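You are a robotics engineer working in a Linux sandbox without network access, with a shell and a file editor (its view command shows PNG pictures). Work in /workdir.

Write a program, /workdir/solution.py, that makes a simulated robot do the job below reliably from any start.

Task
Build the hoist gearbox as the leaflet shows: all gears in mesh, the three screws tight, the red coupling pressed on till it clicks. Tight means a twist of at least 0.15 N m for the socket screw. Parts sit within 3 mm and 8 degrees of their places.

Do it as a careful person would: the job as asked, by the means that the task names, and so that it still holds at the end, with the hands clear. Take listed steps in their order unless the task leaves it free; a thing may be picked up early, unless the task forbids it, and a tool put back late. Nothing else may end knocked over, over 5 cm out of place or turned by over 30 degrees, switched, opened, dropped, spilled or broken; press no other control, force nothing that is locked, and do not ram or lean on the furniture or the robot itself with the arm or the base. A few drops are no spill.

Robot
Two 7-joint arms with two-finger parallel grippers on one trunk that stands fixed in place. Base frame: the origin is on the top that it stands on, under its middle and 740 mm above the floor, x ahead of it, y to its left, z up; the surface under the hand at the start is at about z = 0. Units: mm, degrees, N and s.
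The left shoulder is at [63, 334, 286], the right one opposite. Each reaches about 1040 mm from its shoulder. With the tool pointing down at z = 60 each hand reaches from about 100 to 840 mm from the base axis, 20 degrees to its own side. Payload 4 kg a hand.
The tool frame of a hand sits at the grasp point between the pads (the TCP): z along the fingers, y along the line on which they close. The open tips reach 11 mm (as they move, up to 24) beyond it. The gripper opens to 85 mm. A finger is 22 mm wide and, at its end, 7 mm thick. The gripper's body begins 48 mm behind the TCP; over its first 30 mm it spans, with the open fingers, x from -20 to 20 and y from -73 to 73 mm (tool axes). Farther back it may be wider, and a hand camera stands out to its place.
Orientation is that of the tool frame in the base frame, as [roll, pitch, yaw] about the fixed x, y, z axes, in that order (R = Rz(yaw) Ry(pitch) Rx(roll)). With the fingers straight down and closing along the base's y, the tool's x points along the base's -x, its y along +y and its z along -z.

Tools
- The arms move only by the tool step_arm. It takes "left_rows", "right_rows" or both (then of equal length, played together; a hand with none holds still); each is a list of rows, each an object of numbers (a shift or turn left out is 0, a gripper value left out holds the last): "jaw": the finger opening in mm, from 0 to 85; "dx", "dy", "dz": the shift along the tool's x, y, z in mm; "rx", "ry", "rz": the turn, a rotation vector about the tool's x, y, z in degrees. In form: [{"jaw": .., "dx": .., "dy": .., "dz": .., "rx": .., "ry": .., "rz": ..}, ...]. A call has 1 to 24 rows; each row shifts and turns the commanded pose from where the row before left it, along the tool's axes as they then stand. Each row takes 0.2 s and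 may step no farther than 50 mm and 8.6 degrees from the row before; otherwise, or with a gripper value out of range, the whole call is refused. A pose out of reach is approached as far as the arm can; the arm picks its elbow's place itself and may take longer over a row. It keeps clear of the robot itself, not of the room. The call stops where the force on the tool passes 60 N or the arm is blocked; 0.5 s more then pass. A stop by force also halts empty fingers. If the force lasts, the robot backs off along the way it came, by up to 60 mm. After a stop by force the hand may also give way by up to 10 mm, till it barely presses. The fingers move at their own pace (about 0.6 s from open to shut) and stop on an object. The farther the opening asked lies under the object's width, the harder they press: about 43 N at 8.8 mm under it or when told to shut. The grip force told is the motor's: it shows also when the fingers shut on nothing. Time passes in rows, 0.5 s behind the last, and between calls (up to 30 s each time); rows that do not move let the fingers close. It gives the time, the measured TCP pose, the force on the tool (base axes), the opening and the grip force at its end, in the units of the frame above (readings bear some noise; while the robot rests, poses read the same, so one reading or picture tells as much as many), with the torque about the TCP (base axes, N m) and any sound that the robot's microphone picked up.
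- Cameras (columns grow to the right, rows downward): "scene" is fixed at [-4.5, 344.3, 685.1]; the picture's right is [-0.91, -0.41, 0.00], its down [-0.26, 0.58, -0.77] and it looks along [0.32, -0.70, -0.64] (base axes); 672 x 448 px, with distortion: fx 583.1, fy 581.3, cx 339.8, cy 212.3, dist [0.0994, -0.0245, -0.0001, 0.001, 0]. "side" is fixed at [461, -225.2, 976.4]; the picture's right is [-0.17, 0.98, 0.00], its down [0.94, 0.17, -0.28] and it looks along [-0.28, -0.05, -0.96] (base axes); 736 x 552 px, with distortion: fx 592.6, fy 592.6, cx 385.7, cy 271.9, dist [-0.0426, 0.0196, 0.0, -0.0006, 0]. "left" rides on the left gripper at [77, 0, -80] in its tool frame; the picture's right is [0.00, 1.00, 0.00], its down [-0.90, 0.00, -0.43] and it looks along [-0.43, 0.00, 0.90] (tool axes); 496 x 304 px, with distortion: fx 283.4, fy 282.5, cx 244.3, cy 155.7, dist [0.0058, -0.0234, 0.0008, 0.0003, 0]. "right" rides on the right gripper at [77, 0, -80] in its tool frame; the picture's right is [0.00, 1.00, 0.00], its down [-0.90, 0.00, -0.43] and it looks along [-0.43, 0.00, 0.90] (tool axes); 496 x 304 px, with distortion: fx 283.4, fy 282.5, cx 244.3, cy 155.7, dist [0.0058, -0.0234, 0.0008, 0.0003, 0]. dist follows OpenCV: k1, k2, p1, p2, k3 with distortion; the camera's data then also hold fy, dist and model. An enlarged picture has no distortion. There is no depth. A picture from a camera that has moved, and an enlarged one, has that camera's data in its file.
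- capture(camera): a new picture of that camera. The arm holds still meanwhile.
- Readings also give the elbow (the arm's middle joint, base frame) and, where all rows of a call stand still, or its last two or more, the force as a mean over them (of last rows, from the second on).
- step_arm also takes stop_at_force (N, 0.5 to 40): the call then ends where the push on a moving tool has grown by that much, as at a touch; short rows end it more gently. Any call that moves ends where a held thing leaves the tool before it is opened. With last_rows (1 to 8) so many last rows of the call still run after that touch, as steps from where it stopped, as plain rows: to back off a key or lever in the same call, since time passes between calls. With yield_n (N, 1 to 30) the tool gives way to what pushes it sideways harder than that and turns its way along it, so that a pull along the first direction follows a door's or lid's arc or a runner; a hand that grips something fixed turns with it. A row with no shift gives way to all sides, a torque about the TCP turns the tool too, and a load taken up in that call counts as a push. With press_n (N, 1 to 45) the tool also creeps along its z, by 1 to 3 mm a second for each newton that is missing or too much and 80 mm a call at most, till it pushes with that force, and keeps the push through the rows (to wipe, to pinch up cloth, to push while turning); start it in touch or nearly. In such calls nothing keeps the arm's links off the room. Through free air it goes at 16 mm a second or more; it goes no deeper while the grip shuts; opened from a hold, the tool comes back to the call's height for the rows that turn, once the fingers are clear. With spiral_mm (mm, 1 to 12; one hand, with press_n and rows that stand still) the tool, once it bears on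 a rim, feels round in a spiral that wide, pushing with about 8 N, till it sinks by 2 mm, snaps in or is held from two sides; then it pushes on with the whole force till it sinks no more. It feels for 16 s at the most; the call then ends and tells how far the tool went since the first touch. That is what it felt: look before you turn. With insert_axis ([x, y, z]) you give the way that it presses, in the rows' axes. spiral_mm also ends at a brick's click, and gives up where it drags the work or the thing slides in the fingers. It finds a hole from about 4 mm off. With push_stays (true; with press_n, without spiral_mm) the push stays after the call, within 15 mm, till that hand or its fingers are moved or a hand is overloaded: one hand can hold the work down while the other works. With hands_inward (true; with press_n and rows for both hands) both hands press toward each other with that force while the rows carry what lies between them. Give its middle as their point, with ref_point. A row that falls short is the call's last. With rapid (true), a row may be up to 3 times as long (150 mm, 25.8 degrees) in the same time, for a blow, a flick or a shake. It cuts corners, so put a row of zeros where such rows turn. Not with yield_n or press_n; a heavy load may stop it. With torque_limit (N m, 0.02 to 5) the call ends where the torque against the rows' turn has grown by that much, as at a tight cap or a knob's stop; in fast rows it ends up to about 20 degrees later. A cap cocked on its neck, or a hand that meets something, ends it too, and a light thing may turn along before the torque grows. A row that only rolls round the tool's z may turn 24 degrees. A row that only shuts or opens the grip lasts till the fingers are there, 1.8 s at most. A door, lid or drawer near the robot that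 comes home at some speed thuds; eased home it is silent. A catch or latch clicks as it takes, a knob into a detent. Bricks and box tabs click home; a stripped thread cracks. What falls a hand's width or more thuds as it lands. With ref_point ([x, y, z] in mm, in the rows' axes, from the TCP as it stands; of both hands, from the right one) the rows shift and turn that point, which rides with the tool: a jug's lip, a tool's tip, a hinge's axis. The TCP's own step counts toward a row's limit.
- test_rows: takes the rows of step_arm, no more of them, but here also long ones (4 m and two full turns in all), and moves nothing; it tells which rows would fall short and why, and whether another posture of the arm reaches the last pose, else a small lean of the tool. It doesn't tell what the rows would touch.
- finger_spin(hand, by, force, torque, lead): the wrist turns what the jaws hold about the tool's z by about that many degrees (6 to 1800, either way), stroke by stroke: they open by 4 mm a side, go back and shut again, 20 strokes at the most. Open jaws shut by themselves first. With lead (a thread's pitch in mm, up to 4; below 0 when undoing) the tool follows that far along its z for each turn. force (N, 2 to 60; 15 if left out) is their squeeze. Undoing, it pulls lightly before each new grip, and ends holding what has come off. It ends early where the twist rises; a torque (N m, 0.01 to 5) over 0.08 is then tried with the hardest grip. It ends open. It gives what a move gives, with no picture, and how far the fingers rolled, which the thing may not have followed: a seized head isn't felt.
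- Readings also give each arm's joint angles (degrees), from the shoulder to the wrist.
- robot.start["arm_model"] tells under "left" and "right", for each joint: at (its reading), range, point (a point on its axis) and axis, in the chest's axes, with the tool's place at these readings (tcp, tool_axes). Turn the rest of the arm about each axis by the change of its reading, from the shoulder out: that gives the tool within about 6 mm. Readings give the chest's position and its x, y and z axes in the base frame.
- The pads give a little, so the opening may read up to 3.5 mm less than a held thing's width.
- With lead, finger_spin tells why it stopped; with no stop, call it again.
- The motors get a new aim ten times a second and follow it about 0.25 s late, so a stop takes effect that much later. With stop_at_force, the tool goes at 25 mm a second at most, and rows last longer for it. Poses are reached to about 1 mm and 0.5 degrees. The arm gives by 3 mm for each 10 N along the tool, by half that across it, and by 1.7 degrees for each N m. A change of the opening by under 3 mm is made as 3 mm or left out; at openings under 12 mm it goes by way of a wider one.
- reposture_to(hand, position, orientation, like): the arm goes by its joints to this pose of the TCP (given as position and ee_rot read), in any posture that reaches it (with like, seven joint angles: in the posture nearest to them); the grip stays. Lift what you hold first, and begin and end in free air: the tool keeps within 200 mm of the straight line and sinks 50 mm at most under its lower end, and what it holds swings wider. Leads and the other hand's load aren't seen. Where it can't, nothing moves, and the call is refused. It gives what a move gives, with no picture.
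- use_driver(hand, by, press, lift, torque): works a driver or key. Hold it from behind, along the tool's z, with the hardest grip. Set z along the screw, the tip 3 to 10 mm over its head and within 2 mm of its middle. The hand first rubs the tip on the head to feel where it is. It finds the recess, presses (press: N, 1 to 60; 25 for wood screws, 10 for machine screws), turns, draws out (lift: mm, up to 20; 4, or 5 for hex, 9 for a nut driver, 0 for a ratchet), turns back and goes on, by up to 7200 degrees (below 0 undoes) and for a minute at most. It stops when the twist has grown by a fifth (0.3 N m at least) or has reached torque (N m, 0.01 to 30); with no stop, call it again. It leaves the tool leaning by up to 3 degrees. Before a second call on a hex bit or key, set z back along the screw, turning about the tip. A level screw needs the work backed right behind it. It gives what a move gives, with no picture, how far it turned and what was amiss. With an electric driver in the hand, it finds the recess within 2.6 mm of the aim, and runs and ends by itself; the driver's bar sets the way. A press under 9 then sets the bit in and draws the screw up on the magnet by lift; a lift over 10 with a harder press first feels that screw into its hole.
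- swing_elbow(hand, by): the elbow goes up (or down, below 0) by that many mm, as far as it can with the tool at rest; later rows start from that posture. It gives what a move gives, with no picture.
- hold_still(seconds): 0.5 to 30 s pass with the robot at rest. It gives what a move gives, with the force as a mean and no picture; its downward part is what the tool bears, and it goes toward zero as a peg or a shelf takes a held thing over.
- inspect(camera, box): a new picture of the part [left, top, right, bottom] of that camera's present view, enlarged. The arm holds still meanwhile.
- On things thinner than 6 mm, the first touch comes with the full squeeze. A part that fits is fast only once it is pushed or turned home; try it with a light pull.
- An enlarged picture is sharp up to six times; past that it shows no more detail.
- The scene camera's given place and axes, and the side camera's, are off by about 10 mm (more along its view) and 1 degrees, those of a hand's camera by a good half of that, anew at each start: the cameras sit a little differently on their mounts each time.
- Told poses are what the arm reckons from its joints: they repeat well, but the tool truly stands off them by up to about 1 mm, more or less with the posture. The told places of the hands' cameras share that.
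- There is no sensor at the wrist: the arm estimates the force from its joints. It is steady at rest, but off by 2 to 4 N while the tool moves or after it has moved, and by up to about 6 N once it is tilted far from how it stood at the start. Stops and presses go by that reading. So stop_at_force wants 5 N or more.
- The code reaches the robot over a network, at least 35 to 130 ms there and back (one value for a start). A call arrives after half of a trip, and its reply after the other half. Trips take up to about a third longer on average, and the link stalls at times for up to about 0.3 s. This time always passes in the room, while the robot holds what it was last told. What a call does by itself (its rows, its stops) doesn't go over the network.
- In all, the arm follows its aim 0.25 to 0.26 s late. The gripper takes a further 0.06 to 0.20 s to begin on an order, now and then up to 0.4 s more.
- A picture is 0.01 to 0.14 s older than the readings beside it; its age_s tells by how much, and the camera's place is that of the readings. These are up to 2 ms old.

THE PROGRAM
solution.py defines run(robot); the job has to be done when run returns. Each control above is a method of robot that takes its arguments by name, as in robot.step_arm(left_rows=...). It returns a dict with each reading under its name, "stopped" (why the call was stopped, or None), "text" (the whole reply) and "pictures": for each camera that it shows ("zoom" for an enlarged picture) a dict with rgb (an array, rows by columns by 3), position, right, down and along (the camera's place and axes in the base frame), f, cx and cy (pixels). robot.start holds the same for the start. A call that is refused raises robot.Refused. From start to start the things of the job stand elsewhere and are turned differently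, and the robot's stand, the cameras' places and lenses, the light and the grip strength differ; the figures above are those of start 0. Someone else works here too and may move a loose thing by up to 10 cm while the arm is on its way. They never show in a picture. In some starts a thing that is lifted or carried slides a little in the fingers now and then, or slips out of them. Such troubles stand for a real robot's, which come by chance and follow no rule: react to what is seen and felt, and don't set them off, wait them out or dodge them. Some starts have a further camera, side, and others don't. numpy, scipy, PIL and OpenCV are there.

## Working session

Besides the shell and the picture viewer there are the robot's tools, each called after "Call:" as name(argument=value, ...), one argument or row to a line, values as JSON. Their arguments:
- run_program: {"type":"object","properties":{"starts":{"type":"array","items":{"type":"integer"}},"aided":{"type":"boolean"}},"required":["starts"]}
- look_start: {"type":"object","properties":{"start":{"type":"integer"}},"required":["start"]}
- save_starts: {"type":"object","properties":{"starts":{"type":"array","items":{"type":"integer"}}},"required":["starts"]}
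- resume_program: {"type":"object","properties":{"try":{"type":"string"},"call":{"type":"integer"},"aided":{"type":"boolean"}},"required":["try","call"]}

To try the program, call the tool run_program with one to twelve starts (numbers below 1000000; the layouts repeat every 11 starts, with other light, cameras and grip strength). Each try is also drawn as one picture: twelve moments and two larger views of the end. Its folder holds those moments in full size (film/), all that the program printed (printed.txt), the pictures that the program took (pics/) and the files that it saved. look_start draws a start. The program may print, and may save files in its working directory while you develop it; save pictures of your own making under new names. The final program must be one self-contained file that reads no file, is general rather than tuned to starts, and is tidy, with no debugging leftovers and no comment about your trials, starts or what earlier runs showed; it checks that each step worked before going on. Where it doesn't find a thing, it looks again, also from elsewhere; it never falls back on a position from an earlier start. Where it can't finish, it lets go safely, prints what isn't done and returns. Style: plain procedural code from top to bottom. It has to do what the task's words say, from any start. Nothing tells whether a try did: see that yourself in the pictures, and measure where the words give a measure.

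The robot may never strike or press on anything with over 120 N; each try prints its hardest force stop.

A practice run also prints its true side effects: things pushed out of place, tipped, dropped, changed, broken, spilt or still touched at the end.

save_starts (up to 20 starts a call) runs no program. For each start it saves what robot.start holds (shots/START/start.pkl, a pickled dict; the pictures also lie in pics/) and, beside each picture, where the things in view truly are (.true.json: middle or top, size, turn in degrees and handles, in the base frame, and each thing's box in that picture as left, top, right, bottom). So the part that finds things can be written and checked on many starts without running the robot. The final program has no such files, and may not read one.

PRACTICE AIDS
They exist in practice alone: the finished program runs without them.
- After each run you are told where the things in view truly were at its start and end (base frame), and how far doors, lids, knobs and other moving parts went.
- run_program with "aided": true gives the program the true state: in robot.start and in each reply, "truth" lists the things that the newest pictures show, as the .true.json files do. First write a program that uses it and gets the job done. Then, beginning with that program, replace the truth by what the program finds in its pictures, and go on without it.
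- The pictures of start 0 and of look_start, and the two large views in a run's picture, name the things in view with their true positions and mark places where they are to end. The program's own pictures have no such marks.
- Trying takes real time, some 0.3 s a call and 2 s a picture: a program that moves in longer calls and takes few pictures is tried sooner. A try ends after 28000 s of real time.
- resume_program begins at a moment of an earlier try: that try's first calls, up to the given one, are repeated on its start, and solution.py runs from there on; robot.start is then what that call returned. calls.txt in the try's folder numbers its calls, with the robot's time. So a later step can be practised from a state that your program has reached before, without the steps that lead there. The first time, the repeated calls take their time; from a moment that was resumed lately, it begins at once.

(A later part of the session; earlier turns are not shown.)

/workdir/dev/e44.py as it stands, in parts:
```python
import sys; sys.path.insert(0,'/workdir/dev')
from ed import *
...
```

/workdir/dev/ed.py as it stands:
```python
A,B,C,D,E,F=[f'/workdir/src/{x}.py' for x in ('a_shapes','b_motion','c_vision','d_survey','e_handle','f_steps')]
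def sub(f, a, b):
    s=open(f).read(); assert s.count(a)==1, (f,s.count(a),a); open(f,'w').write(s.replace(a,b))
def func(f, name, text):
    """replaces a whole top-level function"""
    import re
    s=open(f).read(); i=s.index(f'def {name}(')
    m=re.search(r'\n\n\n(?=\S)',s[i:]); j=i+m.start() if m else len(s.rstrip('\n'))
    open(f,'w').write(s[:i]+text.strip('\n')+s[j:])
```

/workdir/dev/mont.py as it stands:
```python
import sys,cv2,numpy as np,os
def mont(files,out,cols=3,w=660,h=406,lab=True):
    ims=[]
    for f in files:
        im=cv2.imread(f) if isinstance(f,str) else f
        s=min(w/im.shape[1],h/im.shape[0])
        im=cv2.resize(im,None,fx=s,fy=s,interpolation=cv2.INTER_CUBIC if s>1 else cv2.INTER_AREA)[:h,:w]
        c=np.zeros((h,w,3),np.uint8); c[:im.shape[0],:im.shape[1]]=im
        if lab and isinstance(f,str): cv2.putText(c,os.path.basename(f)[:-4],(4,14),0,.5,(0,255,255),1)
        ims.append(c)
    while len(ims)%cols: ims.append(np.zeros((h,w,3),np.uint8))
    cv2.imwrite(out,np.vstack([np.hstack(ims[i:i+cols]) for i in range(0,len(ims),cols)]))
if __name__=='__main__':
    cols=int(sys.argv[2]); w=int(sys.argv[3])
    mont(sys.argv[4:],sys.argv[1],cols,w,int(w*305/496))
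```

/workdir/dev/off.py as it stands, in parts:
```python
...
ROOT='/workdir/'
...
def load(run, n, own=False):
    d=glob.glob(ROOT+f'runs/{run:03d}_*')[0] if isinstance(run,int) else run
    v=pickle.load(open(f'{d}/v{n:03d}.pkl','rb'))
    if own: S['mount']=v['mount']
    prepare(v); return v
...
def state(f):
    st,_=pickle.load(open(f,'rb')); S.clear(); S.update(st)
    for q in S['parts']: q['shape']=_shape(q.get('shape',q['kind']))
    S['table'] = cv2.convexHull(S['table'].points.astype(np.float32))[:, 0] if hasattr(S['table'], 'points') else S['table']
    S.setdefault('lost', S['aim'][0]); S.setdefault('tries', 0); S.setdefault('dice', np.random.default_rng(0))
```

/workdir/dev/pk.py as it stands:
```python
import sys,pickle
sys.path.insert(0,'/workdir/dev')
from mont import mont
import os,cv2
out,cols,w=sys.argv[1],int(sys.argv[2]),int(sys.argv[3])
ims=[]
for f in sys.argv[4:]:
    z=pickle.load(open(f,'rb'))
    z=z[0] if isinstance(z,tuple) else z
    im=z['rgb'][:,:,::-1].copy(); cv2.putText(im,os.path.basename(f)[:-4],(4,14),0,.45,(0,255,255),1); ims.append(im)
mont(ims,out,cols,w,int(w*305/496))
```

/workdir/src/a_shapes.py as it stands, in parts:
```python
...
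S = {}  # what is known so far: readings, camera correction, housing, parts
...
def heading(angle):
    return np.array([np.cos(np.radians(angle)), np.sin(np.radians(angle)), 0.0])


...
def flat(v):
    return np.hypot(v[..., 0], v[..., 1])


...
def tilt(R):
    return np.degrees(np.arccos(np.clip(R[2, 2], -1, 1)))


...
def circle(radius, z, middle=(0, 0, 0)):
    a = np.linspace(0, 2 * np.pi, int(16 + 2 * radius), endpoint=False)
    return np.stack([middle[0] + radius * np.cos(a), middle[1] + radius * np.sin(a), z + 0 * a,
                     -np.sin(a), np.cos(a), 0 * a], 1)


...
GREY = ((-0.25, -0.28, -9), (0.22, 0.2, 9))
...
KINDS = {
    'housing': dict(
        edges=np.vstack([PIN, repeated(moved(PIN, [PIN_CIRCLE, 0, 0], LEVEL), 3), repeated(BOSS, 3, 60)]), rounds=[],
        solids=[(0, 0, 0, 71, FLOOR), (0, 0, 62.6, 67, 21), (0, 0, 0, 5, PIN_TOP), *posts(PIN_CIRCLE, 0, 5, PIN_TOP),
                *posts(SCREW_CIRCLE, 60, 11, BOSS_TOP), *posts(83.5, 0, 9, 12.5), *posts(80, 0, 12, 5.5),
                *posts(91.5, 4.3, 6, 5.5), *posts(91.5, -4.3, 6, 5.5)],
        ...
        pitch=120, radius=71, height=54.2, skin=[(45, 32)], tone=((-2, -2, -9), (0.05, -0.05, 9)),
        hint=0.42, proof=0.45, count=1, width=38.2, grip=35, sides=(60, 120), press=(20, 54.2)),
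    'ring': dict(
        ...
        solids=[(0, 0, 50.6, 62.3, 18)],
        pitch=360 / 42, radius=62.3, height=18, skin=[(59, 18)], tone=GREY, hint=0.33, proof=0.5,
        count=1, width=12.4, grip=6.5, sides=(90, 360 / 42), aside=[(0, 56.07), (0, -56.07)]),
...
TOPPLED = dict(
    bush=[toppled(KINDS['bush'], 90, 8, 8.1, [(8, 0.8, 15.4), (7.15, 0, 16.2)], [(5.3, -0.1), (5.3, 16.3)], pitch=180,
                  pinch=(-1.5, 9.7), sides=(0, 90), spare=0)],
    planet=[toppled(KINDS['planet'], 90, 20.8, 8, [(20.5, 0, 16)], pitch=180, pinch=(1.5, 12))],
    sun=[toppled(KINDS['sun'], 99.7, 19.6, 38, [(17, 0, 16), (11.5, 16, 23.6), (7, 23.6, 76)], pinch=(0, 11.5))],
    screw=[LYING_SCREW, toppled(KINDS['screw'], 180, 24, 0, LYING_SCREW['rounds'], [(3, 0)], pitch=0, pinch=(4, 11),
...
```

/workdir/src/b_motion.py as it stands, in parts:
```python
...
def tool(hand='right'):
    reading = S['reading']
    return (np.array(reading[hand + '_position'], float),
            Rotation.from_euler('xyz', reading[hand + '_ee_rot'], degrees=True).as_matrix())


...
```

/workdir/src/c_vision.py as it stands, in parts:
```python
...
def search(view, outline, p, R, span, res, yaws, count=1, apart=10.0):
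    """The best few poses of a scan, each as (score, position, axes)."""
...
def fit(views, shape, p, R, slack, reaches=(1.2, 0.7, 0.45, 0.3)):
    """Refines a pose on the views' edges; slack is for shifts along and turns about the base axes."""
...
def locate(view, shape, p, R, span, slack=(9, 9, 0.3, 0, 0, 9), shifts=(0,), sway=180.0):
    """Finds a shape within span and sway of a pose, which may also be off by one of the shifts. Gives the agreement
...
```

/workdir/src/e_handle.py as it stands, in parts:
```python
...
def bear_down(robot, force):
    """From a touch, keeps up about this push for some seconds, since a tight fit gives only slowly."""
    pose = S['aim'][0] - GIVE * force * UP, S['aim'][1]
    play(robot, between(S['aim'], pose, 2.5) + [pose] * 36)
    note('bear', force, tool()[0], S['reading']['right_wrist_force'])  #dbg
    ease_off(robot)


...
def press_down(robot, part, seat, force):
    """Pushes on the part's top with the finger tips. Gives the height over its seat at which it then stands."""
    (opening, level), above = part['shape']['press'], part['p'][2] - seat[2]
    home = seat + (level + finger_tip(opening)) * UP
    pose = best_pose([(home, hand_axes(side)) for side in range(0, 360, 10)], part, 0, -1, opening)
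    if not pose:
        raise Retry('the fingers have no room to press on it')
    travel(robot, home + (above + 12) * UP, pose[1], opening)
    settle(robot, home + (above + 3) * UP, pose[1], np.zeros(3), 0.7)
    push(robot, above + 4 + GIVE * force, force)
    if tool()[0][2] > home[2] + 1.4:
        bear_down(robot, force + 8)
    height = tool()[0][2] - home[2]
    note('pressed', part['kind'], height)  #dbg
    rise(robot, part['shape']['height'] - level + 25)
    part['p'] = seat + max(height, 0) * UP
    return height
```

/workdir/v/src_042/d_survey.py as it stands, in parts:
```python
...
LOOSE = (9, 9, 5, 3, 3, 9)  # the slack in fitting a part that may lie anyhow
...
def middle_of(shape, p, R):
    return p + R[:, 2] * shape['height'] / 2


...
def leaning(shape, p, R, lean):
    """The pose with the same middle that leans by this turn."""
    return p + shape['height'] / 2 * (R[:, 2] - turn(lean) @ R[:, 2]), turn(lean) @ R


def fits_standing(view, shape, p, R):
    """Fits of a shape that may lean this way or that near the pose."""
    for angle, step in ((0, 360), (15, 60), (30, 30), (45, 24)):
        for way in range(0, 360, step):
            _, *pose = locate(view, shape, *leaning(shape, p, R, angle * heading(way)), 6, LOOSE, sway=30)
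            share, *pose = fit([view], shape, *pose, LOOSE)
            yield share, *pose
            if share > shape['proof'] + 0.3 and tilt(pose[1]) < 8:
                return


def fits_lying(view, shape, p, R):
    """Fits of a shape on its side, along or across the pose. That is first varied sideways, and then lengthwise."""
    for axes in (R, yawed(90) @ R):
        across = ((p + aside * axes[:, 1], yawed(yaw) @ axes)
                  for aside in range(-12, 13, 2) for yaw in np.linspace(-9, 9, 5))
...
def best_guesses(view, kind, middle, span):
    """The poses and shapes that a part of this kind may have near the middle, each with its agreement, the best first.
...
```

```bash
cd /workdir && cp -r src v/src_043; grep "DROPPED\|identify\|measured\|RETRY\|CHECKPOINT drop" runs/043_start76/log.txt | cut -c1-170 | head -24; grep -h "bear\|pressed planet\|RETRY" runs/043_start73/log.txt runs/043_start62/log.txt | cut -c1-100 | head -40; grep -h RETRY runs/043_start60/log.txt
```

```text
[100 t161] RETRY it is no longer where it was
[143 t217] identify bush 69 [ 263.49 -388.92    8.21] [('bush', 0.92, 0), ('bush', 0.82, 23), ('bush~0', 0.49, 1), ('bush~0', 0.49, 35)]
[145 t228] measured bush 70 0.95 [ 263.56 -388.81   -0.03] -3.31 0.00
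   #242 stopped in row 14 (right hand): the held thing left the tool; the commanded pose is now the measured one
[242 t390] RETRY it slipped out of the fingers
[242 t390] DROPPED ring [ 368.5 -305.1   96.8]
[242 t390] CHECKPOINT drop390.5 call 242
[282 t451] identify ring 104 [ 368.6 -305.4   28. ] [('ring', 0.34, 15), ('ring', 0.31, 12), ('ring', 0.29, 33), ('ring', 0.29, 17)]
[285 t459] identify ring 105 [ 342.99 -337.22   10.  ] [('ring', 0.18, 45), ('ring', 0.17, 83), ('ring', 0.17, 14), ('ring', 0.15, 48)]
[287 t464] identify ring 106 [ 331.66 -326.41   10.  ] [('ring', 0.17, 45), ('ring', 0.17, 12), ('ring', 0.17, 30), ('ring', 0.16, 30)]
[289 t468] identify ring 107 [ 314.29 -311.85   10.  ] [('ring', 0.2, 29), ('ring', 0.19, 30), ('ring', 0.19, 45), ('ring', 0.18, 47)]
[291 t476] identify ring 108 [ 404.12 -369.39   10.  ] [('ring', 0.19, 29), ('ring', 0.19, 45), ('ring', 0.19, 31), ('ring', 0.18, 89)]
[293 t486] identify ring 109 [254.81 -89.89  28.  ] [('ring', 0.38, 13), ('ring', 0.38, 7), ('ring', 0.37, 18), ('ring', 0.36, 25)]
[295 t491] identify ring 110 [253.6  -82.17  41.61] [('ring', 0.39, 26), ('ring', 0.36, 5), ('ring', 0.34, 29), ('ring', 0.34, 9)]
[297 t500] measured ring 111 0.31 [253.5  -86.06  10.65] -3.26 4.33
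[322 t551] identify ring 120 [ 368.6 -305.4   28. ] [('ring', 0.34, 17), ('ring', 0.33, 8), ('ring', 0.32, 11), ('ring', 0.32, 29)]
[324 t559] identify ring 121 [254.81 -89.89  28.  ] [('ring', 0.38, 18), ('ring', 0.37, 12), ('ring', 0.37, 16), ('ring', 0.37, 21)]
[324 t559] RETRY a ring was not found
[368 t625] identify ring 147 [ 368.6 -305.4   28. ] [('ring', 0.42, 8), ('ring', 0.41, 14), ('ring', 0.38, 28), ('ring', 0.37, 12)]
[370 t633] identify ring 148 [ 357.08 -317.78   51.33] [('ring', 0.39, 16), ('ring', 0.37, 17), ('ring', 0.37, 27), ('ring', 0.34, 3)]
[372 t643] measured ring 149 0.24 [ 360.79 -315.36   41.5 ] -8.59 16.15
[374 t652] identify ring 150 [ 333.26 -327.84   10.  ] [('ring', 0.19, 44), ('ring', 0.16, 30), ('ring', 0.16, 28), ('ring', 0.16, 31)]
[376 t657] identify ring 151 [ 330.29 -342.67   10.  ] [('ring', 0.22, 44), ('ring', 0.21, 45), ('ring', 0.17, 79), ('ring', 0.17, 29)]
[378 t660] identify ring 152 [ 313.89 -311.28   10.  ] [('ring', 0.18, 30), ('ring', 0.18, 46), ('ring', 0.17, 46), ('ring', 0.16, 4)]
[241 t385] bear 38 [289.4 -89.1  67.3] [-5.4, -4.0, 27.0]
[242 t386] pressed planet 11.44
[249 t403] bear 48 [288.2 -89.1  64. ] [-6.7, -3.2, 37.7]
[250 t404] pressed planet 8.14
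[257 t421] bear 48 [288.5 -88.1  61.2] [-5.5, -4.0, 35.8]
[258 t421] pressed planet 5.34
[265 t438] bear 48 [288.3 -89.3  58. ] [-7.9, -2.6, 35.3]
[266 t439] pressed planet 2.24
[304 t506] pressed planet 0.14
[339 t562] pressed planet 0.34
[250 t388] pressed planet 0.34
[285 t449] pressed planet 0.14
[308 t488] RETRY it has slid in the fingers
[377 t612] pressed planet 0.34
[627 t1237] RETRY it is no longer where it was
```

```bash
cd /workdir && R=runs/043_start76; python3 dev/pk.py v/m.png 2 600 $R/v104.pkl $R/v147.pkl $R/v148.pkl $R/v149.pkl; awk '/CHECKPOINT bush4/{p=1} p; /CHECKPOINT planet1/{exit}' runs/043_start73/log.txt | cut -c1-100 | grep "seated\|push\|over" | tail -14
```

```text
[208 t322] seated ring 66 0.81 [ 0.    0.29 -0.74] [ 0.17  0.18 76.23]
[217 t341] push 8 False [ 321.01 -400.14   -0.08] [-1.4, -1.3, 1.1]
[231 t363] over [-0.11  0.2  -0.24] [-0.13  0.33  0.14]
[232 t365] push 8 True [288.5  -89.13  30.46] [-2.5, -0.4, -2.3]
[233 t366] push 12 True [288.37 -89.27  30.36] [-2.2, -0.7, -1.8]
[236 t369] seated planet 70 0.98 [ 0.04  0.   13.65] [ -0.26   0.17 -14.52]
[239 t376] push 30 True [288.8 -89.5  70. ] [-1.0, -0.6, -2.9]
[244 t387] seated planet 71 0.98 [-0.    0.79 10.87] [ -0.05   0.09 -14.6 ]
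[247 t393] push 40 True [287.9 -89.4  66.2] [-1.6, 0.3, -0.1]
[252 t405] seated planet 72 0.98 [0.01 0.88 7.39] [ -0.01   0.03 -14.36]
[255 t411] push 40 True [288.4 -88.8  63.5] [-1.0, -0.6, 0.0]
[260 t422] seated planet 73 0.96 [0.01 0.39 4.66] [ -0.02   0.06 -14.05]
[263 t428] push 40 True [288.1 -89.2  60.5] [-1.7, 0.3, -1.2]
[268 t440] seated planet 74 0.99 [-0.01  0.74  1.54] [ -0.    -0.01 -13.78]
```

View /workdir/v/m.png

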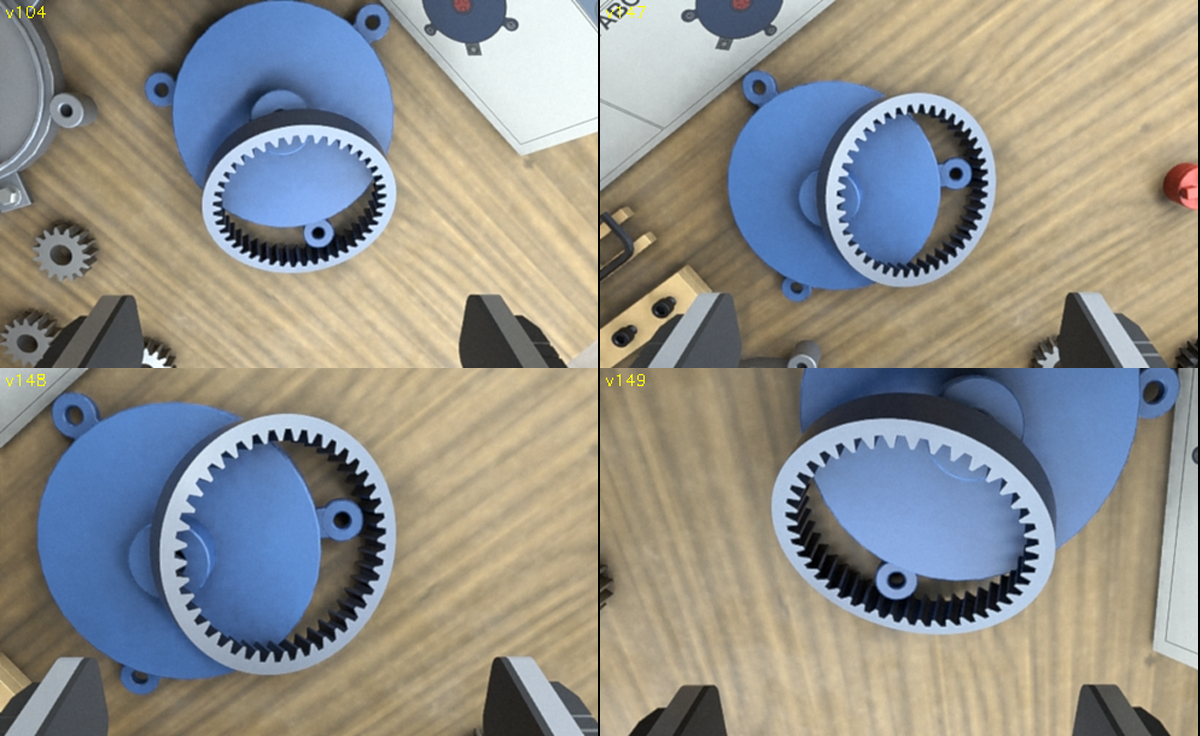

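```bash
cd /workdir && cat dev/y13.py | head -50; cat > dev/e45.py <<'EOF'
import sys; sys.path.insert(0,'/workdir/dev')
from ed import *
sub(E,"""    if tool()[0][2] > home[2] + 1.4:
        bear_down(robot, force + 8)
    height = tool()[0][2] - home[2]
""","""    height, before = tool()[0][2] - home[2], np.inf
    while 1.1 < height < before - 0.5:
        bear_down(robot, force + 8)
        height, before = tool()[0][2] - home[2], height
""")
func(D,'fits_standing','''
def fits_standing(view, shape, p, R):
    """Fits of a shape that may lean this way or that near the pose. A wide one is first drawn in by its rim alone."""
    for angle, step in ((0, 360), (15, 60), (30, 30), (45, 24)):
        for way in range(0, 360, step):
            pose = leaning(shape, p, R, angle * heading(way))
            if angle and 'rim' in shape:
                rim = dict(shape, edges=circle(*shape['rim']), rounds=[], pitch=0)
                _, *pose = fit([view], rim, *pose, (9, 9, 9, 9, 9, 0), (10, 8, 6, 4, 3, 2, 1, 0.6))
            _, *pose = locate(view, shape, *pose, 6, LOOSE, sway=30)
            share, *pose = fit([view], shape, *pose, LOOSE)
            yield share, *pose
            if share > shape['proof'] + 0.3 and tilt(pose[1]) < 8:
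                return
''')
sub(A,"hint=0.42, proof=0.45, count=1,","rim=(70.3, 32), hint=0.42, proof=0.45, count=1,")
sub(A,"skin=[(59, 18)], tone=GREY, hint=0.33","skin=[(59, 18)], tone=GREY, rim=(62.25, 18), hint=0.33")
EOF
python3 dev/e45.py; grep -H "measured \(ring\|cover\)" runs/0[34]*/log.txt | awk '$NF>3' | cut -c1-120 | grep -v 043_start76 | head -30
```

```text
"""replays identify calls of logs: y13.py part"""
from off import *
cases=[]
for d in sorted(glob.glob(ROOT+'runs/037_*'))+[ROOT+'runs/038_start4',ROOT+'runs/035_start28']+glob.glob(ROOT+'runs/03[01]_*'):
    L=open(d+'/log.txt').read().splitlines()
    for a,b in zip(L,L[1:]):
        m=re.search(r'identify (\w+) (\d+) \[([^]]*)\]',a); m2=re.search(r'measured (\w+~0) (\d+) (\S+) \[([^]]*)\] (\S+) (\S+)',b)
        if m and m2:
            p=np.array(m2.group(4).split(),float)
            if m.group(1)=='sun' and ('037_start4' in d or flat(p-[300,-110,0])>15 and float(m2.group(3))<0.5): continue
            if m.group(1)!='sun' and float(m2.group(3))<0.47: continue
            cases.append((d,m.group(1),int(m.group(2)),np.array(m.group(3).split(),float),float(m2.group(3)),p,float(m2.group(5)),float(m2.group(6))))
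cases=[c for c in cases if '030_' not in c[0] and c[1]!='coupling' or c[2] in (34,38,40,32)]
for d,kind,n,mid,s0,p0,b0,t0 in cases[int(sys.argv[1])::2]:
    state(sorted(glob.glob(d+'/state_*.pkl'))[0]); a,b=load(d,n,True),load(d,n+1,True)
    S['parts']=[dict(q,shape=TOPPLED[q['shape'][:-2]][int(q['shape'][-1])] if '~' in q['shape'] else KINDS[q['shape']]) for q in a['parts']]
    span=85 if abs(mid[2]-28)<.01 or abs(mid[2]-50)<.01 else 22
    if span==85: mid=p0+10*UP
    t=time.time(); g=best_guesses(a,kind,mid,22)
    if not g: print(d[-11:],kind,n,'none',s0,p0); continue
    s,p,R,sh=ranked(triangulate(a,b,x[3],*x[1:3]) for x in g)[0]
    print(d[-11:],name(sh),n,f'{time.time()-t:.0f}s was {s0} now {s:.2f}',p0.round(),(p-p0).round(1),round(wrap(bearing(R[:,0])-b0,180)),round(t0),round(tilt(R)),flush=True)
runs/037_start6/log.txt:[505 t852] measured cover 152 0.72 [ 279.45 -119.97   38.33] -69.34 32.64
runs/039_start10/log.txt:[335 t574] measured ring 117 0.96 [ 282.53 -138.08   19.04] -1.25 18.92
runs/039_start20/log.txt:[294 t488] measured ring 109 0.32 [255.93 -89.16   0.77] -0.16 3.43
runs/039_start20/log.txt:[382 t676] measured ring 156 0.92 [ 239.81 -117.53   21.94] -1.35 14.74
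runs/039_start22/log.txt:[532 t1154] measured cover 146 0.79 [ 267.85 -127.46   37.53] 38.47 32.87
runs/039_start24/log.txt:[293 t481] measured ring 111 0.89 [259.1  -90.99  18.33] 3.05 3.08
runs/039_start24/log.txt:[347 t581] measured ring 139 0.90 [259.17 -90.91  18.94] -5.52 3.02
runs/039_start26/log.txt:[237 t382] measured ring 80 0.97 [ 263.88 -145.03   17.28] -8.24 17.40
runs/039_start26/log.txt:[546 t962] measured cover 150 0.53 [ 275.25 -124.82   37.85] -16.87 33.12
```

```bash
cd /workdir/dev && cat > z7.py <<'EOF'
from off import *
cases=[]
for r,lim in (('043_start76',8),('037_start6',9),('039_start10',9),('039_start20',9),('039_start22',9),('039_start26',9)):
    d=ROOT+'runs/'+r; k=0
    for a in open(d+'/log.txt'):
        m=re.search(r"identify (ring|cover) (\d+) \[([^]]*)\] \[\('\w+', (\S+), (\d+)",a)
        if m:
            mid=np.array(m.group(3).split(),float)
            if r=='043_start76' and flat(mid-[362,-311,0])>15: continue
            if float(m.group(4))>0.7 and int(m.group(5))<4: continue
            k+=1
            if k<=lim: cases.append((d,m.group(1),int(m.group(2)),mid,m.group(4),m.group(5)))
for d,kind,n,mid,s0,t0 in cases[int(sys.argv[1])::2]:
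    state(sorted(glob.glob(d+'/state_*.pkl'))[0]); a=load(d,n,True)
    S['parts']=[dict(q,shape=TOPPLED[q['shape'][:-2]][int(q['shape'][-1])] if '~' in q['shape'] else KINDS[q['shape']]) for q in a['parts']]
    span=(85 if flat(mid-S['housing']['p'])<1 else 60) if abs(mid[2]-28)<.01 or abs(mid[2]-50)<.01 else 22
    t=time.time(); g=best_guesses(a,kind,mid,span)
    print(d[-11:],kind,n,span,f'{time.time()-t:.0f}s was {s0} {t0} now',[(round(float(x[0]),2),round(tilt(x[2]))) for x in g[:3]],middle_of(g[0][3],*g[0][1:3]).round() if g else '',flush=True)
EOF
export OMP_NUM_THREADS=1; (python3 z7.py 0 > /tmp/a.txt 2>&1 & python3 z7.py 1 > /tmp/b.txt 2>&1; wait); sort /tmp/a.txt /tmp/b.txt
```

```text
       ~~~~~^^^^^^^^^^^^
       ~~~~~^^^^^^^^^^^^
    if float(m.group(4))>0.7 and int(m.group(5))<4: continue
    if float(m.group(4))>0.7 and int(m.group(5))<4: continue
  File "/workdir/dev/z7.py", line 10, in <module>
  File "/workdir/dev/z7.py", line 10, in <module>
Traceback (most recent call last):
Traceback (most recent call last):
ValueError: could not convert string to float: 'np.float64(0.73)'
ValueError: could not convert string to float: 'np.float64(0.73)'
```

```bash
cd /workdir/dev && sed -i 's/        m=re.search(r"identify (ring/        a=re.sub(r"np.float64.(.*?)\\)",r"\\1",a)\n&/' z7.py; export OMP_NUM_THREADS=1; (python3 z7.py 0 > /tmp/a.txt 2>&1 & python3 z7.py 1 > /tmp/b.txt 2>&1; wait); sort /tmp/a.txt /tmp/b.txt
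```

```text
/037_start6 cover 151 85 58s was 0.73 33 now [(0.73, 33), (0.42, 24), (0.38, 21)] [ 291. -128.   62.]
039_start10 ring 116 22 7s was 0.97 19 now [(0.97, 19), (0.43, 30), (0.32, 32)] [ 284. -141.   27.]
039_start20 ring 107 85 5s was 0.4 19 now [(0.4, 19), (0.37, 8), (0.35, 13)] [256. -82.  46.]
039_start20 ring 108 22 6s was 0.36 24 now [(0.34, 7), (0.33, 29), (0.33, 10)] [255. -80.  31.]
039_start20 ring 110 22 7s was 0.21 46 now [(0.2, 27), (0.2, 45), (0.19, 33)] [ 160. -140.   45.]
039_start20 ring 111 22 7s was 0.07 46 now [(0.19, 60), (0.16, 59), (0.15, 57)] [ 309. -643.   63.]
039_start20 ring 120 85 6s was 0.4 19 now [(0.36, 14), (0.36, 19), (0.35, 9)] [254. -82.  41.]
039_start20 ring 121 22 2s was 0.17 46 now [(0.2, 35), (0.17, 51), (0.17, 46)] [ 203. -149.   37.]
039_start20 ring 122 22 7s was 0.1 31 now [(0.19, 71), (0.15, 24), (0.15, 40)] [ 243. -592.   22.]
039_start20 ring 142 85 5s was 0.37 12 now [(0.45, 23), (0.44, 1), (0.36, 15)] [265. -89.  48.]
039_start20 ring 143 22 7s was 0.33 16 now [(0.4, 0), (0.38, 30), (0.34, 10)] [264. -89.  38.]
039_start22 cover 144 85 57s was 0.82 33 now [(0.83, 33), (0.46, 4), (0.46, 18)] [ 277. -139.   60.]
039_start22 cover 145 22 112s was 0.53 30 now [(0.8, 33), (0.39, 26), (0.39, 17)] [ 277. -139.   60.]
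039_start26 cover 148 85 52s was 0.81 33 now [(0.81, 33), (0.39, 25), (0.39, 18)] [ 286. -134.   61.]
039_start26 cover 149 22 109s was 0.4 32 now [(0.82, 33), (0.61, 33), (0.6, 33)] [ 287. -134.   61.]
039_start26 cover 151 22 36s was 0.26 44 now [(0.32, 18), (0.29, 41), (0.28, 43)] [254. -93.  26.]
039_start26 ring 78 60 7s was 0.23 45 now [(0.34, 25), (0.33, 24), (0.3, 17)] [264. -91.  28.]
039_start26 ring 79 22 4s was 0.97 17 now [(0.97, 17), (0.48, 36), (0.36, 29)] [ 264. -148.   26.]
043_start76 ring 104 60 6s was 0.34 15 now [(0.32, 14), (0.32, 41), (0.31, 28)] [ 357. -316.   65.]
043_start76 ring 120 60 6s was 0.34 17 now [(0.33, 37), (0.32, 16), (0.32, 20)] [ 359. -317.   69.]
043_start76 ring 147 60 6s was 0.42 8 now [(1.0, 28), (0.42, 22), (0.42, 15)] [ 362. -310.   36.]
043_start76 ring 148 22 6s was 0.39 16 now [(1.0, 29), (0.41, 19), (0.4, 14)] [ 362. -310.   36.]
043_start76 ring 165 60 6s was 0.42 15 now [(0.48, 27), (0.42, 16), (0.41, 16)] [ 360. -311.   41.]
043_start76 ring 191 60 7s was 0.33 1 now [(0.36, 17), (0.34, 10), (0.34, 35)] [ 360. -317.   54.]
043_start76 ring 207 60 7s was 0.36 16 now [(0.35, 4), (0.34, 19), (0.33, 36)] [ 357. -319.   56.]
043_start76 ring 208 22 7s was 0.31 32 now [(0.31, 8), (0.31, 5), (0.29, 32)] [ 355. -320.   64.]
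```

```bash
cd /workdir; ls; ls src dev; wc -l src/*; cat src/c_vision.py
```

```text
dev
pics
runs
shots
solution.py
src
start0
v
dev:
ba.py
ba2.py
build.py
e41.py
e42.py
e43.py
e44.py
e45.py
ed.py
he1.pkl
he12.pkl
hooks.py
lib0.py
mont.py
mounts.pkl
off.py
p1.py
p2.py
p3.py
p4.py
p5.py
parts.py
parts2.py
parts3.py
pk.py
prof.py
rows.pkl
sum.py
t_all.py
t_drop.py
t_find.py
t_flip.py
t_play.py
t_reach.py
t_round.py
t_screw.py
t_screw2.py
t_steps.py
t_sun.py
t_survey.py
t_topple.py
vis0.py
x1.py
x2.py
x3.py
x4.py
x5.py
x6.py
x7.py
x8.py
x9.py
y1.py
y10.py
y11.py
y12.py
y13.py
y14.py
y2.py
y3.py
y4.py
y5.py
y6.py
y7.py
y8.py
y9.py
z1.py
z2.py
z3.py
z4.py
z5.py
z6.py
z7.py

src:
a_shapes.py
b_motion.py
c_vision.py
d_survey.py
e_handle.py
f_steps.py
  218 src/a_shapes.py
  260 src/b_motion.py
  263 src/c_vision.py
  353 src/d_survey.py
  342 src/e_handle.py
  243 src/f_steps.py
 1679 total
# ---------------------------------------------------------------- seeing
# A view is an enlarged picture of the hand camera with its corrected place (eye) and axes.

def place_camera(view):
    view['eye'] = view['told_eye'] + view['told_axes'] @ S['mount'][:3]
    view['axes'] = view['told_axes'] @ turn(S['mount'][3:])


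def project(view, points):
    d = (points - view['eye']) @ view['axes']
    return d[..., :2] / np.maximum(d[..., 2:], 1.0) * view['f'] + view['centre']


def pixels_per_mm(view, p):
    return view['f'] / max((p - view['eye']) @ view['axes'][:, 2], 50.0)


def sample(image, uv):
    uv = np.clip(uv, -9000, 9000).astype(np.float32)
    return cv2.remap(image, uv[..., 0], uv[..., 1], cv2.INTER_LINEAR)


def look(robot, point=None, radius=None):
    """A view of the ball round the point, or else of all that the hand camera sees."""
    p, R = tool()
    lens = S['lens']
    size = np.array(lens['size'], float)
    box = np.r_[0, 0, size]
    if point is not None:
        wide = dict(lens, told_eye=p + R @ lens['offset'], told_axes=R @ lens['axes'])
        place_camera(wide)
        half = size * np.clip(radius * pixels_per_mm(wide, point) / size[1], 1 / 12, 1 / 2)
        middle = np.clip(project(wide, point), half, size - half)
        box = np.r_[middle - half, middle + half]
    picture = robot.inspect(camera='right', box=[int(round(b)) for b in box])['pictures']['zoom']
    view = dict(rgb=np.asarray(picture['rgb']), f=picture['f'], centre=np.array([picture['cx'], picture['cy']]),
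                told_eye=np.array(picture['position'], float), told_axes=camera_axes(picture),
                tool=(p, R), opening=S['reading']['right_opening'])
    prepare(view)
    return view


def camera_axes(picture):
    return Rotation.from_matrix(np.stack([picture['right'], picture['down'], picture['along']], 1)).as_matrix()


def prepare(view):
    """Adds the corrected camera, the picture's gradients and the mask of what the fingers leave free."""
    place_camera(view)
    view['image'] = np.sqrt(view['rgb'].astype(np.float32) / 255 + 0.01)
    view['gradient'] = np.dstack(gradients(view['image'], max(0.8, view['f'] / 1000)))
    free = np.ones(view['rgb'].shape[:2], np.uint8)
    (p, R), half, tip = view['tool'], view['opening'] / 2, finger_tip(view['opening'])
    for sign, (thick, low, high) in itertools.product((-1, 1), ((8, 0.5, -38), (14, -12, -38), (40, -34, -55))):
        corners = np.array(list(itertools.product((-11.5, 11.5), (sign * half, sign * (half + thick)),
                                                  (tip + low, tip + high))))
        cv2.fillConvexPoly(free, cv2.convexHull(project(view, corners @ R.T + p).round().astype(np.int32)), 0)
    view['free'] = cv2.erode(free, np.ones((5, 5)), borderValue=0).astype(np.float32)


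def gradients(image, blur):
    smooth = cv2.GaussianBlur(image, (0, 0), blur)
    return cv2.Sobel(smooth, -1, 1, 0) / 8, cv2.Sobel(smooth, -1, 0, 1) / 8


def visible_edges(view, shape, p, R):
    """The shape's outline in the base frame, with its cylinders' side lines and without what they hide."""
    p, R = joined((p, R), body_of(shape))
    eye = R.T @ (view['eye'] - p)
    outline, spacing = [shape['edges']], 0.7 if on_side(shape) else 3
    for radius, low, high in shape['rounds']:
        if flat(eye) > 1.5 * radius and high - low > 7:
            for sign in (-1, 1):
                foot = radius * heading(bearing(eye) + sign * np.degrees(np.arccos(radius / flat(eye))))
                outline.append(line(foot + low * UP, foot + high * UP, int(3 + (high - low) / spacing)))
    outline = np.vstack(outline)
    rays = eye - outline[:, :3]
    shown = np.ones(len(outline), bool)
    for radius, low, high in shape['rounds']:
        limits = np.sort((np.array([[low + 0.05], [high - 0.05]]) - outline[:, 2]) / rays[:, 2], 0).clip(0, 1)
        nearest = np.clip(-(outline[:, :2] * rays[:, :2]).sum(1) / flat(rays) ** 2, *limits)
        shown &= (limits[1] <= limits[0]) | (flat(outline[:, :3] + nearest[:, None] * rays) > radius - 0.1)
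    return moved(outline[shown], p, R)


def scan(view, outline, p, R, span, res, yaws):
    """Scores the outline (part frame) at each yaw, shifted in steps of res up to span in the part's own plane.
    Its points are gathered, along their lines of sight, in as few levels as that span allows."""
    eye = R.T @ (view['eye'] - p)
    layers = np.unique(np.round(outline[:, 2] / (res * max(2, eye[2] / span))), return_inverse=True)[1]
    levels = np.bincount(layers, outline[:, 2]) / np.bincount(layers)
    turned = np.array([moved(outline, 0, yawed(yaw)) for yaw in yaws])
    slopes = (turned[..., :2] - eye[:2]) / (turned[..., 2:3] - eye[2])
    cells = np.round((turned[..., :2] + slopes * (levels[layers] - outline[:, 2])[:, None]) / res).astype(int)
    tangents = turned[..., 3:5] - slopes * turned[..., 5:]
    tx, ty = np.moveaxis(tangents, -1, 0) * flat(outline[:, 3:]) / (flat(tangents) + 1e-6)
    pad = np.abs(cells).max() + 2
    half = int(span / res) + pad
    size = (2 * half + 1,) * 2
    image = cv2.GaussianBlur(view['image'], (0, 0), max(0.1, 0.4 * res * pixels_per_mm(view, p)))
    lens = np.array([[view['f'], 0, view['centre'][0]], [0, view['f'], view['centre'][1]], [0, 0, 1]])
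    scores = np.zeros((len(yaws), *size), np.float32)
    for layer, level in enumerate(levels):
        corner = p + R @ [-half * res, -half * res, level] - view['eye']
        plane = lens @ view['axes'].T @ np.stack([R[:, 0] * res, R[:, 1] * res, corner], 1)
        warped, free = (cv2.warpPerspective(im, plane, size, flags=cv2.INTER_LINEAR | cv2.WARP_INVERSE_MAP)
                        for im in (image, view['free']))
        gx, gy = gradients(warped, 0.6)
        weight = cv2.erode(free, np.ones((3, 3))) / ((gx * gx + gy * gy).sum(2) + 0.02 ** 2)
        for field, wanted in ((gx * gx - gy * gy, ty * ty - tx * tx), (2 * gx * gy, -2 * tx * ty)):
            field = field.sum(2) * weight
            for score, cell, values in zip(scores, cells[:, layers == layer] + pad, wanted[:, layers == layer]):
                kernel = np.zeros((2 * pad + 1,) * 2, np.float32)
                np.add.at(kernel, (cell[:, 1], cell[:, 0]), values)
                score += cv2.filter2D(field, -1, kernel, borderType=cv2.BORDER_CONSTANT)
    return scores[:, pad:-pad, pad:-pad] / len(outline)


def search(view, outline, p, R, span, res, yaws, count=1, apart=10.0):
    """The best few poses of a scan, each as (score, position, axes)."""
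    scores = scan(view, outline, p, R, span, res, yaws)
    best, middle = scores.max(0), scores.shape[1] // 2
    found = []
    for _ in range(count):
        row, column = np.unravel_index(best.argmax(), best.shape)
        found.append((best[row, column], p + R @ [(column - middle) * res, (row - middle) * res, 0],
                      R @ yawed(yaws[scores[:, row, column].argmax()])))
        cv2.circle(best, (int(column), int(row)), int(apart / res), -1, -1)
    return found


def match(view, outline, reach):
    """Looks across each outline point, up to reach mm, for an edge that runs along it.
    Gives which points are in view, how strong an edge each has, where that is, and the way across it."""
    uv = project(view, outline[:, :3])
    along = project(view, outline[:, :3] + 0.1 * outline[:, 3:]) - uv
    normal = along[:, ::-1] * [1, -1] / (np.linalg.norm(along, axis=1, keepdims=True) + 1e-9)
    limit = max(1.2, reach * pixels_per_mm(view, outline[:, :3].mean(0)))
    offsets = np.linspace(-limit, limit, 25)
    g = sample(view['gradient'], uv[:, None] + offsets[:, None] * normal[:, None])
    across = np.linalg.norm(g[..., :3] * normal[:, :1, None] + g[..., 3:] * normal[:, 1:, None], axis=2)
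    peaks = (across[:, 1:-1] >= across[:, :-2]) & (across[:, 1:-1] > across[:, 2:])
    peaks &= across[:, 1:-1] > np.maximum(0.008, 0.88 * np.linalg.norm(g, axis=2)[:, 1:-1])
    merit = peaks * np.sqrt(across[:, 1:-1]) * np.exp(-(offsets[1:-1] / limit) ** 2)
    shown = sample(view['free'], uv[None])[0] > 0.5
    return shown, shown * merit.max(1), uv + offsets[1:-1][merit.argmax(1), None] * normal, normal


def misfit(view, points, targets, normals):
    """The points' distances in pixels from their edges, and how these change with the points."""
    uv = project(view, points)
    depth = (points - view['eye']) @ view['axes'][:, 2:]
    slope = np.c_[normals * view['f'], -(normals * (uv - view['centre'])).sum(1)] / depth
    return ((uv - targets) * normals).sum(1), slope @ view['axes'].T


def robust_step(errors, jacobian, drift, slack, width):
    """A Gauss-Newton step with outliers weighted down; slack says how far each unknown may drift."""
    weights = 1 / (1 + (errors / width) ** 2)
    stiffness = 1 / (np.asarray(slack, float) + 1e-4) ** 2
    return -np.linalg.solve((jacobian.T * weights) @ jacobian + np.diag(stiffness),
                            jacobian.T @ (weights * errors) + stiffness * drift)


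def fit(views, shape, p, R, slack, reaches=(1.2, 0.7, 0.45, 0.3)):
    """Refines a pose on the views' edges; slack is for shifts along and turns about the base axes."""
    p0, R0, slack = p, R, np.multiply(slack, [1, 1, 1, 1, 1, shape['pitch'] > 0])
    for reach in reaches:
        pairs = []
        for view in views:
            outline = visible_edges(view, shape, p, R)
            _, strength, targets, normals = match(view, outline, reach)
            hit = strength > 0
            pairs.append((view, (outline[hit, :3] - p) @ R, targets[hit], normals[hit]))
        width = max(0.5, 0.4 * reach * pixels_per_mm(views[0], p))
        for _ in range(4):
            errors, jacobian = [], []
            for view, points, targets, normals in pairs:
                error, slope = misfit(view, points @ R.T + p, targets, normals)
                errors.append(error)
                jacobian.append(np.c_[slope, np.radians(np.cross(points @ R.T, slope))])
            step = robust_step(np.concatenate(errors), np.vstack(jacobian), np.r_[p - p0, turn_of(R @ R0.T)],
                               slack, width)
            p, R = p + step[:3], turn(step[3:]) @ R
    return agreement(views, shape, p, R), p, R


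def agreement(views, shape, p, R, least=0.5):
    """The share of the shape's edges that the views bear out; it is low too if less than the least share shows."""
    hits = shown = total = 0
    for view in views:
        outline = visible_edges(view, shape, p, R)
        in_view, strength, _, _ = match(view, outline, 0.25)
        hits, shown, total = hits + (strength > 0).sum(), shown + in_view.sum(), total + len(outline)
    return hits / max(shown, least * total)


def sharpest(view, shape, poses, slack, reaches):
    """The fits from these poses, first those that lie on the strongest edges."""
    def sharpness(found):
        return np.minimum(match(view, visible_edges(view, shape, *found[1:]), 0.25)[1] ** 2, 0.06).mean()

    return sorted((fit([view], shape, p, R, slack, reaches) for p, R in poses), key=sharpness, reverse=True)


def ranked(found):
    return sorted(found, key=lambda item: -item[0])


def yaws_of(shape, res, sway=180.0):
    if not shape['pitch']:
        return [0.0]
    half = min(shape['pitch'] / 2, sway)
    count = int(np.ceil(np.radians(2 * half) * extent(shape) / (1.5 * res)))
    return np.linspace(-half, half, count, endpoint=False)


def locate(view, shape, p, R, span, slack=(9, 9, 0.3, 0, 0, 9), shifts=(0,), sway=180.0):
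    """Finds a shape within span and sway of a pose, which may also be off by one of the shifts. Gives the agreement
    and the pose. A part on its side is also tried a little aside, since the gleam along it passes for an edge."""
    res = max(0.3, 1.1 / pixels_per_mm(view, p), shape['radius'] / 70)
    outline = moved(visible_edges(view, shape, p, R), -p @ R, R.T)
    yaws = yaws_of(shape, res, sway)
    _, p, R = ranked(search(view, outline, p + shift, R, span, res, yaws)[0] for shift in shifts)[0]
    reaches = np.array([2, 1.3, 1, 0.6]) * max(res, 0.45)
    asides = np.arange(-6, 7, 1.5) if on_side(shape) else [0]
    return sharpest(view, shape, [(p + aside * R[:, 1], R) for aside in asides], slack, reaches)[0]


def along_sight(p, distances):
    """Shifts along the hand camera's line of sight to the point."""
    sight = p - tool()[0] - tool()[1] @ S['lens']['offset']
    return np.outer(distances, sight / np.linalg.norm(sight))


def tones(rgb, view):
    """The logarithms of red by green, of green by blue, and of green by the view's middling green."""
    red, green, blue = np.moveaxis(rgb + 2.0, -1, 0)
    return np.log(np.stack([red / green, green / blue, green / max(np.median(view['rgb'][..., 1]), 1)], -1))


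def in_tone(shape, tone):
    return np.all((tone > shape['tone'][0]) & (tone < shape['tone'][1]), -1)


def tone_fits(view, shape, p, R):
    """Whether a part at this pose would be in plain view, and the picture has its colour there."""
    p, R = joined((p, R), body_of(shape))
    uv = project(view, circles(shape['skin'])[:, :3] @ R.T + p)[None]
    shown = sample(view['free'], uv)[0] > 0.5
    return shown.mean() > 0.7 and in_tone(shape, tones(np.median(sample(view['rgb'], uv)[0][shown], 0), view))


def sightings(view, shape, middle, span):
    """Poses, with the shape's middle near this one, that the edges in a view from above suggest."""
    R = Rotation.align_vectors([view['eye'] - middle], [UP])[0].as_matrix()
    outline = moved(visible_edges(view, shape, middle - shape['height'] / 2 * R[:, 2], R), -middle @ R, R.T)
    res = max(0.6, shape['radius'] / 50)
    yaws = yaws_of(shape, 1.5 * res)
    found = search(view, outline, middle, R, span, res, yaws, 2 + int(span / 12), shape['radius'] / 2)
    return [(score, p - shape['height'] / 2 * UP, yawed(bearing(R[:, 0]))) for score, p, R in found]
```

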